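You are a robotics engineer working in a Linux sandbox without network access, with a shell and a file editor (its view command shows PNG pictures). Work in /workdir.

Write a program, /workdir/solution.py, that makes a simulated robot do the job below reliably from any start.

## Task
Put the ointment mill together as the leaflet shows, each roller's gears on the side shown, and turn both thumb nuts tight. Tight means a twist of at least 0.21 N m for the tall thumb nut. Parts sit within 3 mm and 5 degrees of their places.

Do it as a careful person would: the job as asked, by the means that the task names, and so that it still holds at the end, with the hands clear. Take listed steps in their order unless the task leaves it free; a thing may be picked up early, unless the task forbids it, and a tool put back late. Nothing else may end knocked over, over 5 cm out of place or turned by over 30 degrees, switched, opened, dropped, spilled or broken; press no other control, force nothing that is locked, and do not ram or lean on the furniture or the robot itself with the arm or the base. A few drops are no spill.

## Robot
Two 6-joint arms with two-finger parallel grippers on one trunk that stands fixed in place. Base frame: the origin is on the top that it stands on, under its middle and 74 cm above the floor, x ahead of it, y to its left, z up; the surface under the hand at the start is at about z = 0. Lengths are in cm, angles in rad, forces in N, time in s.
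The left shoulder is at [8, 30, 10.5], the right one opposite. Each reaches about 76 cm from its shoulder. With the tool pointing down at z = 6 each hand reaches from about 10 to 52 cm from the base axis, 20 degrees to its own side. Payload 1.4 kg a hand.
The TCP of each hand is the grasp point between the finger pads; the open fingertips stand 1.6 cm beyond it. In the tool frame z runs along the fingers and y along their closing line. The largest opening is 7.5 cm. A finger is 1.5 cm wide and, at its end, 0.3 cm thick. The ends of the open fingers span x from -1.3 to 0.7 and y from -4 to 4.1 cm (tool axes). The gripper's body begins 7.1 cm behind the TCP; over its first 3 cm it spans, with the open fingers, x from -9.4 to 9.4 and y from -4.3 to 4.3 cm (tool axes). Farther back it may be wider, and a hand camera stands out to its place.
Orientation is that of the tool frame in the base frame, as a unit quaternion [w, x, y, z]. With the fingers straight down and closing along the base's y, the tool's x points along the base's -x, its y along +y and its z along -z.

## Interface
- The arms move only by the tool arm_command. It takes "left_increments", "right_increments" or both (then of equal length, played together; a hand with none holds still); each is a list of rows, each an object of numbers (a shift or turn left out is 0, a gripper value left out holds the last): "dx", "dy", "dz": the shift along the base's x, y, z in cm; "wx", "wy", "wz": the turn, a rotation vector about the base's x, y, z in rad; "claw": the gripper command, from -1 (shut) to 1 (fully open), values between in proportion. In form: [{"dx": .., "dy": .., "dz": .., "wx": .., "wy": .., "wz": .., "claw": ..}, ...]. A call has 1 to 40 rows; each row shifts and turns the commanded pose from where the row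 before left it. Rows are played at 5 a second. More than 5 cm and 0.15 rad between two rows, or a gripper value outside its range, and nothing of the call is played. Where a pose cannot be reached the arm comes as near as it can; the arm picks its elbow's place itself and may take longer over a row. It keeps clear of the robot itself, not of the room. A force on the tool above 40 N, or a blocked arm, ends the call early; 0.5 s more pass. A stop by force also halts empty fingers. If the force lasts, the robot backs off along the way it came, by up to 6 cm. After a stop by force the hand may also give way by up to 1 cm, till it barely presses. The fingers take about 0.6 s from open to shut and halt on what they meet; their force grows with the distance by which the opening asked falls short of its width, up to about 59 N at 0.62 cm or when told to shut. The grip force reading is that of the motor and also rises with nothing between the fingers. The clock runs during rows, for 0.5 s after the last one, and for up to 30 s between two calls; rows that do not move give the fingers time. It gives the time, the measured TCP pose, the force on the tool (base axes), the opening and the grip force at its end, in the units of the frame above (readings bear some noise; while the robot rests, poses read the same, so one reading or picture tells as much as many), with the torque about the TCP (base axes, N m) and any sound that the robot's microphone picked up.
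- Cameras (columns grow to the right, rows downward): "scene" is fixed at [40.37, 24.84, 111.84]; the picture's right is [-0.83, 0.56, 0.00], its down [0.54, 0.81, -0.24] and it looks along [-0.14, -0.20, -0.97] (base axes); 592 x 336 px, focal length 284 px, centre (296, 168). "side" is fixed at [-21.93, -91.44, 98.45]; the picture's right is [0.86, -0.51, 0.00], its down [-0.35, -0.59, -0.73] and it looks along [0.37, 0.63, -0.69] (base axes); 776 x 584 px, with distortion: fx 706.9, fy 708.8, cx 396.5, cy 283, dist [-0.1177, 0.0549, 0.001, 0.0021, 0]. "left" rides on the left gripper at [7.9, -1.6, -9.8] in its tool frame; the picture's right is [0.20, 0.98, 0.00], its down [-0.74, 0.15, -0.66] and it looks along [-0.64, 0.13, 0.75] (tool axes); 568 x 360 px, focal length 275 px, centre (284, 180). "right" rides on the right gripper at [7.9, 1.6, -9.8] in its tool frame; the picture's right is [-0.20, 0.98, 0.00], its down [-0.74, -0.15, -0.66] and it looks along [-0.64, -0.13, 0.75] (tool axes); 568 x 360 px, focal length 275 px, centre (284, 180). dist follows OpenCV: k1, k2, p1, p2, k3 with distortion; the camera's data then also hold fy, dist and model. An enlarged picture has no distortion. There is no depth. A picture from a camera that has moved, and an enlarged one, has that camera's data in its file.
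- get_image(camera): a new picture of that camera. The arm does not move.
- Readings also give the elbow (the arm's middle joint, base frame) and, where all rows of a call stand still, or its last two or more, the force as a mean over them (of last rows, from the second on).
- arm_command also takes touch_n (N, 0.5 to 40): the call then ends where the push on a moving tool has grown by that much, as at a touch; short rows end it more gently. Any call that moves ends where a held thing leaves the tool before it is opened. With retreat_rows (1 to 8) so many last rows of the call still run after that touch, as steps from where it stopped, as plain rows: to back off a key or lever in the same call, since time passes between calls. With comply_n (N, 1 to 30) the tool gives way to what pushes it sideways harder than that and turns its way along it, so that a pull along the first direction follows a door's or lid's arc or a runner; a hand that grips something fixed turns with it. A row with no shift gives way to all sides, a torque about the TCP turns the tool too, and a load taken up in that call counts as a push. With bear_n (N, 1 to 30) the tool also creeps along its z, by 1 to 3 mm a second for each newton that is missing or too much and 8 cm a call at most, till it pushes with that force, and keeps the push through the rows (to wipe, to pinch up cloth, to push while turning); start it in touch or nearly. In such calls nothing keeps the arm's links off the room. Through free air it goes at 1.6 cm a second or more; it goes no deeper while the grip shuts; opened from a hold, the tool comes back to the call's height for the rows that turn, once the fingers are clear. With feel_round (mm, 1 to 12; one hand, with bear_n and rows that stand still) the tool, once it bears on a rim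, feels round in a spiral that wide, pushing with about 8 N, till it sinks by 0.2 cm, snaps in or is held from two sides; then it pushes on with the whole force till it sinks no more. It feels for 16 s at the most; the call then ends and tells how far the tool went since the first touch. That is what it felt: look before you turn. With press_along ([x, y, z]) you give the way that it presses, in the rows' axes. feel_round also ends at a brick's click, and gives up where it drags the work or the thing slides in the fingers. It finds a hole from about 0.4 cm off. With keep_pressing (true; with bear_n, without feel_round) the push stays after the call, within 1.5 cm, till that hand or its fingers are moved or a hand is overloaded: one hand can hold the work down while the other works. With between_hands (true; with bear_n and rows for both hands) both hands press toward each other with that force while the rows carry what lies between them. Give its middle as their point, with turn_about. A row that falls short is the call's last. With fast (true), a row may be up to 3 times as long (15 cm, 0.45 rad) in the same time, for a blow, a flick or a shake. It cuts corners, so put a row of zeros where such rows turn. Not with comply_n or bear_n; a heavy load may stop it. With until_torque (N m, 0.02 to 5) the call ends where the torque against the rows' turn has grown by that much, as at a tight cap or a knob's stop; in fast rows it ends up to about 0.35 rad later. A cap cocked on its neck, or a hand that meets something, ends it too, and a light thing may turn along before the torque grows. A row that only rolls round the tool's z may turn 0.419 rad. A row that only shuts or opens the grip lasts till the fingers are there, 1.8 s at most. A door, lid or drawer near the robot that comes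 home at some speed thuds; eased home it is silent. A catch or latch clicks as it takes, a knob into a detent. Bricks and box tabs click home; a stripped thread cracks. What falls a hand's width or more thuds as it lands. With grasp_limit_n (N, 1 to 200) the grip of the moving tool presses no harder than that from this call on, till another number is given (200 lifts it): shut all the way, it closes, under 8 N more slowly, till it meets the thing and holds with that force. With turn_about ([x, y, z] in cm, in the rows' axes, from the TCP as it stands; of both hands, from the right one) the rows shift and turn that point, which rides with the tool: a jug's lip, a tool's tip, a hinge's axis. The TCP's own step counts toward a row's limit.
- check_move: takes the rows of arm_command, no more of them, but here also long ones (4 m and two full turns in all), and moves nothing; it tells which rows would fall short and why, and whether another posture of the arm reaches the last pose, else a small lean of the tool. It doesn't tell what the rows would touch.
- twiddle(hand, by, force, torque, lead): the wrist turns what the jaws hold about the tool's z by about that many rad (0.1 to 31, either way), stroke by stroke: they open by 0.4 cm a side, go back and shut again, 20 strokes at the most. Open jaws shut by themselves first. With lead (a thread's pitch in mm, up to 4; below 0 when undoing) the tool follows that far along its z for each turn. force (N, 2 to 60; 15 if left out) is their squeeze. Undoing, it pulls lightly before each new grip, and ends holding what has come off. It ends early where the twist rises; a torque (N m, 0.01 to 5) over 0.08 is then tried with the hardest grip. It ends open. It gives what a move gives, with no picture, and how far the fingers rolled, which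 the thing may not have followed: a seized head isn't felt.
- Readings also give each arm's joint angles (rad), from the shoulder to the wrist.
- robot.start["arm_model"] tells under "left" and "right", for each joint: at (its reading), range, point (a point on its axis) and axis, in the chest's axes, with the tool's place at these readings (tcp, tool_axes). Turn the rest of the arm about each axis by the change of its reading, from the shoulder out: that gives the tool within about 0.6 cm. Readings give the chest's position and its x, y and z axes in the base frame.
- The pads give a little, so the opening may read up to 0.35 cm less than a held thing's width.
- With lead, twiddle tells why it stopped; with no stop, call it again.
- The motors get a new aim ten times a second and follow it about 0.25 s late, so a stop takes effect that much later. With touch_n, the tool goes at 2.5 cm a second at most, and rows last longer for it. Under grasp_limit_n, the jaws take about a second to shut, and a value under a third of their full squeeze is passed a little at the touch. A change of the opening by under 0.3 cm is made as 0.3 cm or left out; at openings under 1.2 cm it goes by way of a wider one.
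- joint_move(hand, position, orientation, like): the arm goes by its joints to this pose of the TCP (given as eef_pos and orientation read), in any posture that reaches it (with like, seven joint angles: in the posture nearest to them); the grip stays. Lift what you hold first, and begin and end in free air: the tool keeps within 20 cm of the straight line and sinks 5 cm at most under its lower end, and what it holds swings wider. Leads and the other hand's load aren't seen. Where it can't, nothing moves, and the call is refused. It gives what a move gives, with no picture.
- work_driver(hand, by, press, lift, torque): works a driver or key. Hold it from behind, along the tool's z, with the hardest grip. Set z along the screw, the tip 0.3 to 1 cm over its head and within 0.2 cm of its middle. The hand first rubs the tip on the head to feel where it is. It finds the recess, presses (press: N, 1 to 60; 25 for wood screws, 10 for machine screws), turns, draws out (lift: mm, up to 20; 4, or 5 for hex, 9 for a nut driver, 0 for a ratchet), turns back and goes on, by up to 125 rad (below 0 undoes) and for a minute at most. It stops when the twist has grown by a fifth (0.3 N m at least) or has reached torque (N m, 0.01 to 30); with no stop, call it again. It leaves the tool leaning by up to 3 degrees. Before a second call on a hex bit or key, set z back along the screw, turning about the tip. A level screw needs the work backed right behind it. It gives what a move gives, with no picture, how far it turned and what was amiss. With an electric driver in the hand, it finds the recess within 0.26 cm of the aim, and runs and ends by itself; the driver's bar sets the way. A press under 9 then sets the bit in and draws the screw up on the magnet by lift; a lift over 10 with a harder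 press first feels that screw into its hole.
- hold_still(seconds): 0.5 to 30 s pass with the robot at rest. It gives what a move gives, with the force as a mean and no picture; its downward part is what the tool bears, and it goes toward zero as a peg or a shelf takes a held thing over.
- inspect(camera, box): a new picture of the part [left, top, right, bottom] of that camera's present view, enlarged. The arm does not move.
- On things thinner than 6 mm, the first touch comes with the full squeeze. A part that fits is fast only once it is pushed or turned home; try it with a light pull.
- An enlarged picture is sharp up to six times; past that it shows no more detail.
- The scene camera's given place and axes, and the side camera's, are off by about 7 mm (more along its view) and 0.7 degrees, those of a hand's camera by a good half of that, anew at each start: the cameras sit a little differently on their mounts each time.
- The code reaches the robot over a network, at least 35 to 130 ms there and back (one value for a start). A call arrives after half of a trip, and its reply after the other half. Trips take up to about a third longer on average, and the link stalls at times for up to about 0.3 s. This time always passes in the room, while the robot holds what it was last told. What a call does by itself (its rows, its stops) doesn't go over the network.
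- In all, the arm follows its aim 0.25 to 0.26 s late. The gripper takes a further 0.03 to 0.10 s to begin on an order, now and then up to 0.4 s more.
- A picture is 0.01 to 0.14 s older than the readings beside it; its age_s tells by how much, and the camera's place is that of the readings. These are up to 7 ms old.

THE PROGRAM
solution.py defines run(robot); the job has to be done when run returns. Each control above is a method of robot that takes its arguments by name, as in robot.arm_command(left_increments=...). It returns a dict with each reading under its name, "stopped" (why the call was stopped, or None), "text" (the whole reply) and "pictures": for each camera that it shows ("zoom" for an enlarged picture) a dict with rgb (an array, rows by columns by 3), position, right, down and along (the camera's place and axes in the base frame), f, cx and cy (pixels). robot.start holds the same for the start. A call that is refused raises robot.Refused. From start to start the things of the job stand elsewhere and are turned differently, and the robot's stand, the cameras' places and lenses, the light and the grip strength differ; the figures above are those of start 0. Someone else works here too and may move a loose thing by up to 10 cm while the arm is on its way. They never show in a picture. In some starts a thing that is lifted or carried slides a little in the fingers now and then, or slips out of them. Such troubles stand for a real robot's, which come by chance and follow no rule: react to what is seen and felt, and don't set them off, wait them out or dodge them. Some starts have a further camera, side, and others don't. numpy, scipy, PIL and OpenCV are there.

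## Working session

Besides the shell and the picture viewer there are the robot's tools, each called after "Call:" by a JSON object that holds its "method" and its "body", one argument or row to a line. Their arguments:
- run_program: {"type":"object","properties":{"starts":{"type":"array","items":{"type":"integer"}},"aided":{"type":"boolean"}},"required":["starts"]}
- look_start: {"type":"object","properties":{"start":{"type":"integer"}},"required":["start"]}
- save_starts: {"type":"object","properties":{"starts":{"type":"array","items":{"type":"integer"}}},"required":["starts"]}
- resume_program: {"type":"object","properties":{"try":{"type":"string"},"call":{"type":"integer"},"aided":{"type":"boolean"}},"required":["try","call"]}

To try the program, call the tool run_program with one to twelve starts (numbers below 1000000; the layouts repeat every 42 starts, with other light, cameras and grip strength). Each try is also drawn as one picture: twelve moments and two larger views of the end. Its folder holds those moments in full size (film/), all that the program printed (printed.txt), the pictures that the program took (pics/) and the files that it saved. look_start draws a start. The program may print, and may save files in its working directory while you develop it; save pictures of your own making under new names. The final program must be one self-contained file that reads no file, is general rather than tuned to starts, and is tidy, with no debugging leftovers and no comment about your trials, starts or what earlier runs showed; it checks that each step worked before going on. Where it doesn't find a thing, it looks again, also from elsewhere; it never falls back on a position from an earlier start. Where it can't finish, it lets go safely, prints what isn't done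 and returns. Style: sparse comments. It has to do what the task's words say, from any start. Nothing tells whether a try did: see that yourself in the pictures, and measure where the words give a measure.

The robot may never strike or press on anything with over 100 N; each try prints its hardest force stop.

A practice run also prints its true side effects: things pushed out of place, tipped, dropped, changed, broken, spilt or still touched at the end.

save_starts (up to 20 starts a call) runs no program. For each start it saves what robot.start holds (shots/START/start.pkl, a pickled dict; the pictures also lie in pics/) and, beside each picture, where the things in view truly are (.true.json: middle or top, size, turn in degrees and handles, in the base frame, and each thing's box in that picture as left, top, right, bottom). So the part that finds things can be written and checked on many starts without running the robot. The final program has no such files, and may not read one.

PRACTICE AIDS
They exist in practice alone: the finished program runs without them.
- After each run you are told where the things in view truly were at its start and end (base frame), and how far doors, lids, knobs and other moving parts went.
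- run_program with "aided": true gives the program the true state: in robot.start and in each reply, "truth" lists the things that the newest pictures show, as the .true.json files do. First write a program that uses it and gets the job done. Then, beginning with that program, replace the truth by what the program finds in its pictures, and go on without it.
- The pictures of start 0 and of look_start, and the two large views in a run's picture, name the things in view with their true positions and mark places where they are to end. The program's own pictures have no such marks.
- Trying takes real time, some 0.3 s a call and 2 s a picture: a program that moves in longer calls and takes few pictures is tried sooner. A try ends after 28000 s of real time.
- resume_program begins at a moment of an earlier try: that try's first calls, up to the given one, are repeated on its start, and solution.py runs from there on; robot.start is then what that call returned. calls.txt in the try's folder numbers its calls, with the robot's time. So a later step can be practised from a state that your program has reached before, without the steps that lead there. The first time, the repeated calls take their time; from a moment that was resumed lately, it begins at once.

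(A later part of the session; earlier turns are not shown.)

Call:
{"method": "run_program", "body": {
  "starts": [86,101,89,94,95,97,88,80],
  "aided": true
}}

```text
start 86: the program ran to its end; ended at 3233 s after 3291 calls; force stops 0; side effects: none; picture: runs/024_start86/film.png
truly, at the start (base frame, cm): drip pan middle [24.1, -5.2, 0.9], turned 57.0 degrees; outlet chute middle [47.2, -3.5, 3.3], turned 82.0 degrees; feed hopper middle [23.1, -24.5, 1.9], turned -133.0 degrees; bearing bar middle [39.6, -17.7, 1.8], turned -135.0 degrees; bearing bar middle [51.9, -30.7, 1.8], turned -63.0 degrees; red geared roller middle [37.6, 36.8, 3.9], turned 2.0 degrees; yellow geared roller middle [36.5, 44.3, 3.9], turned 2.0 degrees; green geared roller middle [36.9, 29.3, 3.9], turned 2.0 degrees; tall thumb nut middle [52.4, 37.9, 1.5], turned -34.0 degrees; tall thumb nut middle [29.4, 54.9, 1.5], turned 85.0 degrees; roller draining rack middle [36.6, 39.2, 2.3], turned 2.0 degrees; ointment mill frame middle [30.4, 15.0, 7.2], turned -90.0 degrees; leaflet middle [66.3, 15.0, 13.3], turned -90.0 degrees; batch label box middle [69.9, -43.0, 2.5], turned -102.0 degrees
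truly, at the end (base frame, cm): drip pan middle [32.8, 15.1, 3.9], turned 91.0 degrees; outlet chute middle [23.5, 14.7, 6.3], turned -89.0 degrees; feed hopper middle [35.0, 15.0, 12.6], turned -89.0 degrees; bearing bar middle [32.9, 8.7, 10.9], turned -89.0 degrees; bearing bar middle [32.7, 21.0, 10.9], turned -89.0 degrees; red geared roller middle [37.1, 14.0, 8.5], turned -89.0 degrees; yellow geared roller middle [32.9, 14.9, 8.5], turned -89.0 degrees; green geared roller middle [28.6, 14.9, 8.5], turned -89.0 degrees; tall thumb nut middle [34.8, 21.1, 14.6], turned -90.0 degrees; tall thumb nut middle [35.0, 8.6, 14.6], turned -43.0 degrees

start 101: the program ran to its end; ended at 1737 s after 1258 calls; force stops 0; side effects: none; picture: runs/024_start101/film.png
truly, at the start (base frame, cm): drip pan middle [45.1, -33.3, 0.9], turned 146.0 degrees; outlet chute middle [44.0, -61.6, 3.3], turned 139.0 degrees; feed hopper middle [17.8, -58.9, 1.9], turned -8.0 degrees; bearing bar middle [16.0, -46.1, 1.8], turned -79.0 degrees; bearing bar middle [30.0, -47.8, 1.8], turned 164.0 degrees; red geared roller middle [34.2, 15.6, 3.9], turned 6.0 degrees; yellow geared roller middle [32.6, 23.0, 3.9], turned 6.0 degrees; green geared roller middle [34.0, 8.1, 3.9], turned 6.0 degrees; tall thumb nut middle [51.3, -12.5, 1.5], turned 178.0 degrees; tall thumb nut middle [44.9, -5.2, 1.5], turned -149.0 degrees; roller draining rack middle [33.0, 18.0, 2.3], turned 6.0 degrees; ointment mill frame middle [30.4, -15.0, 7.2], turned -90.0 degrees; leaflet middle [66.3, -15.0, 13.3], turned -90.0 degrees; cream base tub middle [69.9, 45.0, 7.0], turned -78.0 degrees
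truly, at the end (base frame, cm): drip pan middle [32.9, -15.1, 3.9], turned -90.0 degrees; outlet chute middle [23.6, -15.0, 6.3], turned -90.0 degrees; feed hopper middle [34.9, -15.0, 12.6], turned 90.0 degrees; bearing bar middle [32.9, -8.8, 10.9], turned -90.0 degrees; bearing bar middle [32.9, -21.2, 10.9], turned -90.0 degrees; red geared roller middle [37.1, -15.8, 8.5], turned -90.0 degrees; yellow geared roller middle [32.9, -14.9, 8.5], turned -90.0 degrees; green geared roller middle [28.7, -15.0, 8.5], turned -90.0 degrees; tall thumb nut middle [35.0, -21.3, 14.6], turned 89.0 degrees; tall thumb nut middle [35.0, -8.8, 14.6], turned -145.0 degrees

start 89: the program ran to its end; ended at 3209 s after 3210 calls; force stops 0; side effects: none; picture: runs/024_start89/film.png
truly, at the start (base frame, cm): drip pan middle [21.1, -15.1, 0.9], turned 175.0 degrees; outlet chute middle [62.1, -26.2, 3.3], turned -64.0 degrees; feed hopper middle [23.3, -36.0, 1.9], turned 73.0 degrees; bearing bar middle [41.6, -22.1, 1.8], turned 93.0 degrees; bearing bar middle [37.9, -33.5, 1.8], turned -4.0 degrees; red geared roller middle [37.9, 30.3, 3.9], turned -15.0 degrees; yellow geared roller middle [39.0, 37.8, 3.9], turned -15.0 degrees; green geared roller middle [35.0, 23.4, 3.9], turned -15.0 degrees; tall thumb nut middle [17.2, 20.2, 1.5], turned -165.0 degrees; tall thumb nut middle [51.5, 38.4, 1.5], turned -18.0 degrees; roller draining rack middle [37.6, 32.9, 2.3], turned -15.0 degrees; ointment mill frame middle [30.4, 5.0, 7.2], turned -90.0 degrees; leaflet middle [64.9, 8.5, 13.3], turned -87.0 degrees; batch label box middle [69.9, -53.0, 2.5], turned -102.0 degrees
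truly, at the end (base frame, cm): drip pan middle [32.8, 4.8, 3.9], turned -90.0 degrees; outlet chute middle [23.6, 4.9, 6.3], turned -90.0 degrees; feed hopper middle [35.0, 4.9, 12.6], turned 91.0 degrees; bearing bar middle [33.0, 11.3, 10.9], turned -90.0 degrees; bearing bar middle [32.8, -1.2, 10.9], turned -90.0 degrees; red geared roller middle [37.1, 4.2, 8.5], turned -90.0 degrees; yellow geared roller middle [32.9, 5.1, 8.5], turned -90.0 degrees; green geared roller middle [28.6, 4.9, 8.5], turned -90.0 degrees; tall thumb nut middle [35.0, 11.2, 14.6], turned -108.0 degrees; tall thumb nut middle [35.0, -1.3, 14.6], turned -98.0 degrees

start 94: the program ran to its end; ended at 2115 s after 1658 calls; force stops 0; side effects: none; picture: runs/024_start94/film.png
truly, at the start (base frame, cm): drip pan middle [38.1, -8.8, 0.9], turned -107.0 degrees; outlet chute middle [48.4, 9.7, 3.3], turned 63.0 degrees; feed hopper middle [14.1, -12.1, 1.9], turned -165.0 degrees; bearing bar middle [26.7, -31.7, 1.8], turned -141.0 degrees; bearing bar middle [51.8, -23.1, 1.8], turned 100.0 degrees; red geared roller middle [42.8, 41.1, 3.9], turned 16.0 degrees; yellow geared roller middle [39.8, 48.0, 3.9], turned 16.0 degrees; green geared roller middle [44.0, 33.6, 3.9], turned 16.0 degrees; tall thumb nut middle [20.6, 58.6, 1.5], turned 91.0 degrees; tall thumb nut middle [13.4, 40.2, 1.5], turned -60.0 degrees; roller draining rack middle [41.2, 43.2, 2.3], turned 16.0 degrees; ointment mill frame middle [30.4, 15.0, 7.2], turned -90.0 degrees; leaflet middle [65.7, 14.3, 13.3], turned -90.0 degrees; batch label box middle [69.9, -43.0, 2.5], turned -102.0 degrees
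truly, at the end (base frame, cm): drip pan middle [32.9, 14.8, 3.9], turned -90.0 degrees; outlet chute middle [23.6, 15.0, 6.3], turned -91.0 degrees; feed hopper middle [35.0, 14.9, 12.6], turned -91.0 degrees; bearing bar middle [32.9, 8.7, 10.9], turned -91.0 degrees; bearing bar middle [32.9, 21.3, 10.9], turned -90.0 degrees; red geared roller middle [37.0, 14.2, 8.5], turned -90.0 degrees; yellow geared roller middle [33.0, 15.0, 8.5], turned -90.0 degrees; green geared roller middle [28.7, 15.0, 8.5], turned -90.0 degrees; tall thumb nut middle [35.0, 21.2, 14.6], turned -12.0 degrees; tall thumb nut middle [35.0, 8.7, 14.6], turned 115.0 degrees

start 95: the program ran to its end; ended at 2912 s after 2949 calls; force stops 0; side effects: none; picture: runs/024_start95/film.png
truly, at the start (base frame, cm): drip pan middle [20.2, -35.4, 0.9], turned -21.0 degrees; outlet chute middle [42.6, -37.9, 3.3], turned -83.0 degrees; feed hopper middle [12.3, -51.9, 1.9], turned -29.0 degrees; bearing bar middle [36.4, -64.3, 1.8], turned -53.0 degrees; bearing bar middle [57.0, -56.1, 1.8], turned -128.0 degrees; red geared roller middle [36.3, 15.7, 3.9], turned 7.0 degrees; yellow geared roller middle [34.4, 23.0, 3.9], turned 7.0 degrees; green geared roller middle [36.3, 8.1, 3.9], turned 7.0 degrees; tall thumb nut middle [58.6, 5.3, 1.5], turned -118.0 degrees; tall thumb nut middle [11.9, 2.6, 1.5], turned -2.0 degrees; roller draining rack middle [35.1, 18.0, 2.3], turned 7.0 degrees; ointment mill frame middle [30.4, -15.0, 7.2], turned -90.0 degrees; leaflet middle [62.9, -21.3, 13.3], turned -95.0 degrees; cream base tub middle [69.9, 45.0, 7.0], turned -78.0 degrees
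truly, at the end (base frame, cm): drip pan middle [32.9, -15.2, 3.9], turned 90.0 degrees; outlet chute middle [42.6, -37.9, 3.3], turned -83.0 degrees; feed hopper middle [35.1, -14.9, 12.6], turned -90.0 degrees; bearing bar middle [32.9, -8.7, 10.9], turned -90.0 degrees; bearing bar middle [32.9, -21.2, 10.9], turned -90.0 degrees; red geared roller middle [37.1, -15.9, 8.5], turned -90.0 degrees; yellow geared roller middle [32.9, -14.9, 8.5], turned -90.0 degrees; green geared roller middle [28.7, -14.9, 8.5], turned -90.0 degrees; tall thumb nut middle [58.6, 5.3, 1.5], turned -118.0 degrees; tall thumb nut middle [35.0, -8.7, 14.6], turned 147.0 degrees; leaflet middle [62.9, -21.3, 13.3], turned -95.0 degrees; ointment mill frame middle [30.4, -15.0, 7.2], turned -90.0 degrees
 raise Trouble(f"no {seat.kind.name} is to be seen")
<run_path>.Trouble: no thumb nut is to be seen

start 97: the program ran to its end; ended at 2140 s after 1359 calls; force stops 0; side effects: none; picture: runs/024_start97/film.png
truly, at the start (base frame, cm): drip pan middle [38.5, -10.4, 0.9], turned 25.0 degrees; outlet chute middle [42.1, 23.7, 3.3], turned 79.0 degrees; feed hopper middle [21.5, -8.2, 1.9], turned -54.0 degrees; bearing bar middle [54.9, -21.5, 1.8], turned 99.0 degrees; bearing bar middle [23.7, -28.8, 1.8], turned 54.0 degrees; red geared roller middle [26.6, 30.9, 3.9], turned 3.0 degrees; yellow geared roller middle [25.4, 38.4, 3.9], turned 3.0 degrees; green geared roller middle [26.1, 23.4, 3.9], turned 3.0 degrees; tall thumb nut middle [24.9, 51.4, 1.5], turned 163.0 degrees; tall thumb nut middle [39.2, 51.0, 1.5], turned -61.0 degrees; roller draining rack middle [25.6, 33.3, 2.3], turned 3.0 degrees; ointment mill frame middle [25.4,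 10.0, 7.2], turned -90.0 degrees; leaflet middle [61.0, 7.4, 13.3], turned -90.0 degrees; batch label box middle [64.9, -48.0, 2.5], turned -102.0 degrees
truly, at the end (base frame, cm): drip pan middle [27.8, 9.8, 3.9], turned 90.0 degrees; outlet chute middle [18.5, 10.1, 6.3], turned -90.0 degrees; feed hopper middle [30.0, 10.0, 12.6], turned -90.0 degrees; bearing bar middle [27.9, 3.8, 10.9], turned -90.0 degrees; bearing bar middle [27.9, 16.2, 10.9], turned -90.0 degrees; red geared roller middle [32.1, 9.2, 8.5], turned -90.0 degrees; yellow geared roller middle [27.9, 9.9, 8.5], turned -90.0 degrees; green geared roller middle [23.8, 9.9, 8.5], turned -90.0 degrees; tall thumb nut middle [30.0, 3.7, 14.6], turned 29.0 degrees; tall thumb nut middle [30.0, 16.2, 14.6], turned 171.0 degrees; roller draining rack middle [25.6, 33.3, 2.3], turned 3.0 degrees

start 88: the program ran to its end; ended at 2952 s after 2521 calls; force stops 0; side effects: none; picture: runs/024_start88/film.png
truly, at the start (base frame, cm): drip pan middle [21.5, -13.6, 0.9], turned -130.0 degrees; outlet chute middle [40.0, -17.0, 3.3], turned -105.0 degrees; feed hopper middle [36.3, -36.2, 1.9], turned 162.0 degrees; bearing bar middle [22.3, -39.0, 1.8], turned -13.0 degrees; bearing bar middle [55.8, -33.1, 1.8], turned -138.0 degrees; red geared roller middle [28.0, 27.6, 3.9], turned 12.0 degrees; yellow geared roller middle [25.5, 34.7, 3.9], turned 12.0 degrees; green geared roller middle [28.7, 20.0, 3.9], turned 12.0 degrees; tall thumb nut middle [45.8, 17.9, 1.5], turned 108.0 degrees; tall thumb nut middle [20.1, 40.3, 2.0], turned 74.0 degrees; roller draining rack middle [26.6, 29.8, 2.3], turned 12.0 degrees; ointment mill frame middle [30.4, 5.0,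 7.2], turned -90.0 degrees; leaflet middle [65.3, 6.7, 13.3], turned -93.0 degrees; batch label box middle [69.9, -53.0, 2.5], turned -102.0 degrees
truly, at the end (base frame, cm): drip pan middle [32.9, 4.8, 3.9], turned -90.0 degrees; outlet chute middle [23.6, 4.9, 6.3], turned -90.0 degrees; feed hopper middle [35.0, 5.0, 12.6], turned -90.0 degrees; bearing bar middle [32.9, 11.2, 10.9], turned -90.0 degrees; bearing bar middle [33.0, -1.3, 10.9], turned -90.0 degrees; red geared roller middle [37.2, 4.0, 8.5], turned -90.0 degrees; yellow geared roller middle [32.9, 4.9, 8.5], turned -90.0 degrees; green geared roller middle [28.7, 5.0, 8.5], turned -90.0 degrees; tall thumb nut middle [35.0, -1.3, 14.6], turned -79.0 degrees; tall thumb nut middle [35.0, 11.2, 14.6], turned -130.0 degrees

start 80: the program ran to its end; ended at 3186 s after 2859 calls; force stops 0; side effects: none; picture: runs/024_start80/film.png
truly, at the start (base frame, cm): drip pan middle [25.7, -6.0, 0.9], turned -43.0 degrees; outlet chute middle [48.7, 19.8, 3.3], turned 86.0 degrees; feed hopper middle [46.0, -24.9, 1.9], turned 143.0 degrees; bearing bar middle [20.4, -22.1, 1.8], turned -1.0 degrees; bearing bar middle [58.4, -20.9, 1.8], turned -153.0 degrees; red geared roller middle [37.8, 41.6, 3.9], turned 1.0 degrees; yellow geared roller middle [36.8, 49.1, 3.9], turned 1.0 degrees; green geared roller middle [37.0, 34.1, 3.9], turned 1.0 degrees; tall thumb nut middle [51.5, 31.4, 1.5], turned 77.0 degrees; tall thumb nut middle [10.1, 48.6, 1.5], turned -143.0 degrees; roller draining rack middle [36.9, 44.0, 2.3], turned 1.0 degrees; batch label box middle [69.9, -43.0, 2.5], turned -102.0 degrees; ointment mill frame middle [30.4, 15.0, 7.2], turned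 -90.0 degrees
truly, at the end (base frame, cm): drip pan middle [32.7, 14.9, 3.9], turned -92.0 degrees; outlet chute middle [23.6, 15.0, 6.3], turned -89.0 degrees; feed hopper middle [35.1, 15.1, 12.6], turned -90.0 degrees; bearing bar middle [32.9, 8.7, 10.9], turned -90.0 degrees; bearing bar middle [33.0, 21.3, 10.9], turned -90.0 degrees; red geared roller middle [37.1, 14.2, 8.5], turned -90.0 degrees; yellow geared roller middle [33.0, 14.9, 8.5], turned -90.0 degrees; green geared roller middle [28.8, 14.9, 8.5], turned -90.0 degrees; tall thumb nut middle [35.0, 21.2, 14.6], turned 2.0 degrees; tall thumb nut middle [35.0, 8.7, 14.6], turned -12.0 degrees
```

```bash
cd /workdir; for d in runs/024_start*; do echo "== $d"; grep -E "TROUBLE|EXC|KEY" $d/log.txt | sed 's/^[0-9]*#[0-9]* //' | cut -c1-70 | sed 's/[0-9]\+/N/g' | sort | uniq -c; grep -E "CHECKPOINT|END" $d/log.txt | awk '{printf "%s ", $1} END {print $0}'; done; ls runs/024_start101 | grep -v '^v[0-9]\|^ck_\|plan'; cat runs/024_start101/printed.txt
```

```text
== runs/024_start101
      8 KEY N.N times; it has an f, cx and cy of its own
     64 KEY left joints allow a turn about the tool's z of [N.N, -N.N]
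    581 KEY right joints allow a turn about the tool's z of [N.N, -N.N]
      1 KEY right joints allow a turn about the tool's z of [N.N, N.N]
      1 TROUBLE the right arm stopped: stopped in row N (right hand): the tor
      8 TROUBLE the right arm stopped: stopped in row N (right hand): the torq
150#56 233#102 317#142 412#194 476#232 543#270 593#304 652#341 1159#773 1670#1218 1737#1258 1737#1258 END cpu 120 rss 198
== runs/024_start80
     29 KEY N.N times; it has an f, cx and cy of its own
   1425 KEY left joints allow a turn about the tool's z of [N.N, -N.N]
      2 KEY left joints allow a turn about the tool's z of [N.N, N.N]
     83 KEY right joints allow a turn about the tool's z of [N.N, -N.N]
      1 TROUBLE the left arm stopped: stopped in row N (left hand): the torqu
     35 TROUBLE the left arm stopped: stopped in row N (left hand): the torque
      2 TROUBLE the thumb nut does not get tight
228#75 360#134 415#169 478#210 542#249 672#326 753#369 841#420 1892#1477 3052#2785 3186#2859 3186#2859 END cpu 192 rss 216
== runs/024_start86
     25 KEY N.N times; it has an f, cx and cy of its own
   1652 KEY left joints allow a turn about the tool's z of [N.N, -N.N]
      2 KEY left joints allow a turn about the tool's z of [N.N, N.N]
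     91 KEY right joints allow a turn about the tool's z of [N.N, -N.N]
      1 KEY right joints allow a turn about the tool's z of [N.N, N.N]
      5 TROUBLE the left arm stopped: stopped in row N (left hand): the torqu
     42 TROUBLE the left arm stopped: stopped in row N (left hand): the torque
      3 TROUBLE the thumb nut does not get tight
158#56 285#122 351#159 411#199 497#240 625#310 676#346 742#384 2210#2198 3095#3216 3233#3291 3233#3291 END cpu 172 rss 228
== runs/024_start88
     24 KEY N.N times; it has an f, cx and cy of its own
    541 KEY left joints allow a turn about the tool's z of [N.N, -N.N]
      3 KEY left joints allow a turn about the tool's z of [N.N, N.N]
    761 KEY right joints allow a turn about the tool's z of [N.N, -N.N]
     11 KEY right joints allow a turn about the tool's z of [N.N, N.N]
      1 TROUBLE the left arm stopped: stopped in row N (left hand): the torqu
      9 TROUBLE the left arm stopped: stopped in row N (left hand): the torque
      2 TROUBLE the right arm stopped: stopped in row N (right hand): the tor
     18 TROUBLE the right arm stopped: stopped in row N (right hand): the torq
      2 TROUBLE the thumb nut does not get tight
      1 TROUBLE the thumb nut does not go in
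156#56 240#100 312#140 374#178 448#220 545#269 604#306 662#342 1431#1071 2887#2483 2952#2521 2952#2521 END cpu 181 rss 209
== runs/024_start89
     40 KEY N.N times; it has an f, cx and cy of its own
   1556 KEY left joints allow a turn about the tool's z of [N.N, -N.N]
      1 KEY left joints allow a turn about the tool's z of [N.N, N.N]
    145 KEY right joints allow a turn about the tool's z of [N.N, -N.N]
      2 KEY right joints allow a turn about the tool's z of [N.N, N.N]
      4 TROUBLE the drip pan has slid too far in the fingers
      5 TROUBLE the left arm stopped: stopped in row N (left hand): the torqu
     39 TROUBLE the left arm stopped: stopped in row N (left hand): the torque
      2 TROUBLE the thumb nut does not get tight
229#77 540#238 609#278 669#318 727#355 843#417 901#450 988#495 2101#1904 3122#3160 3209#3210 3209#3210 END cpu 238 rss 217
== runs/024_start94
     12 KEY N.N times; it has an f, cx and cy of its own
    805 KEY left joints allow a turn about the tool's z of [N.N, -N.N]
     60 KEY right joints allow a turn about the tool's z of [N.N, -N.N]
      1 TROUBLE the left arm stopped: stopped in row N (left hand): the torqu
     15 TROUBLE the left arm stopped: stopped in row N (left hand): the torque
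      1 TROUBLE the thumb nut does not get tight
128#52 209#96 279#136 340#176 406#219 532#287 614#333 715#384 1607#1362 2011#1598 2115#1658 2115#1658 END cpu 138 rss 206
== runs/024_start95
      1 EXC ['run:N', 'main:N', 'persist:N', '_exc:N', 'install:N
    117 KEY N.N times; it has an f, cx and cy of its own
     96 KEY left joints allow a turn about the tool's z of [N.N, -N.N]
      2 KEY left joints allow a turn about the tool's z of [N.N, N.N]
   1398 KEY right joints allow a turn about the tool's z of [N.N, -N.N]
      1 KEY right joints allow a turn about the tool's z of [N.N, N.N]
      7 TROUBLE no thumb nut is to be seen
      3 TROUBLE the right arm stopped: stopped in row N (right hand): the tor
     37 TROUBLE the right arm stopped: stopped in row N (right hand): the torq
      2 TROUBLE the thumb nut does not get tight
260#81 359#131 441#177 526#228 585#268 656#311 708#346 858#429 2548#2785 2912#2949 2912#2949 END cpu 276 rss 225
== runs/024_start97
     15 KEY N.N times; it has an f, cx and cy of its own
    619 KEY left joints allow a turn about the tool's z of [N.N, -N.N]
      1 KEY left joints allow a turn about the tool's z of [N.N, N.N]
     56 KEY right joints allow a turn about the tool's z of [N.N, -N.N]
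      2 TROUBLE the left arm stopped: stopped in row N (left hand): the torqu
      5 TROUBLE the left arm stopped: stopped in row N (left hand): the torque
      1 TROUBLE the thumb nut does not get tight
127#54 214#104 288#145 383#194 445#229 569#295 696#363 744#395 1433#945 2071#1319 2140#1359 2140#1359 END cpu 163 rss 206
calls.txt
film
film.png
log.txt
pics
printed.txt
solution.py
wr.pkl
```

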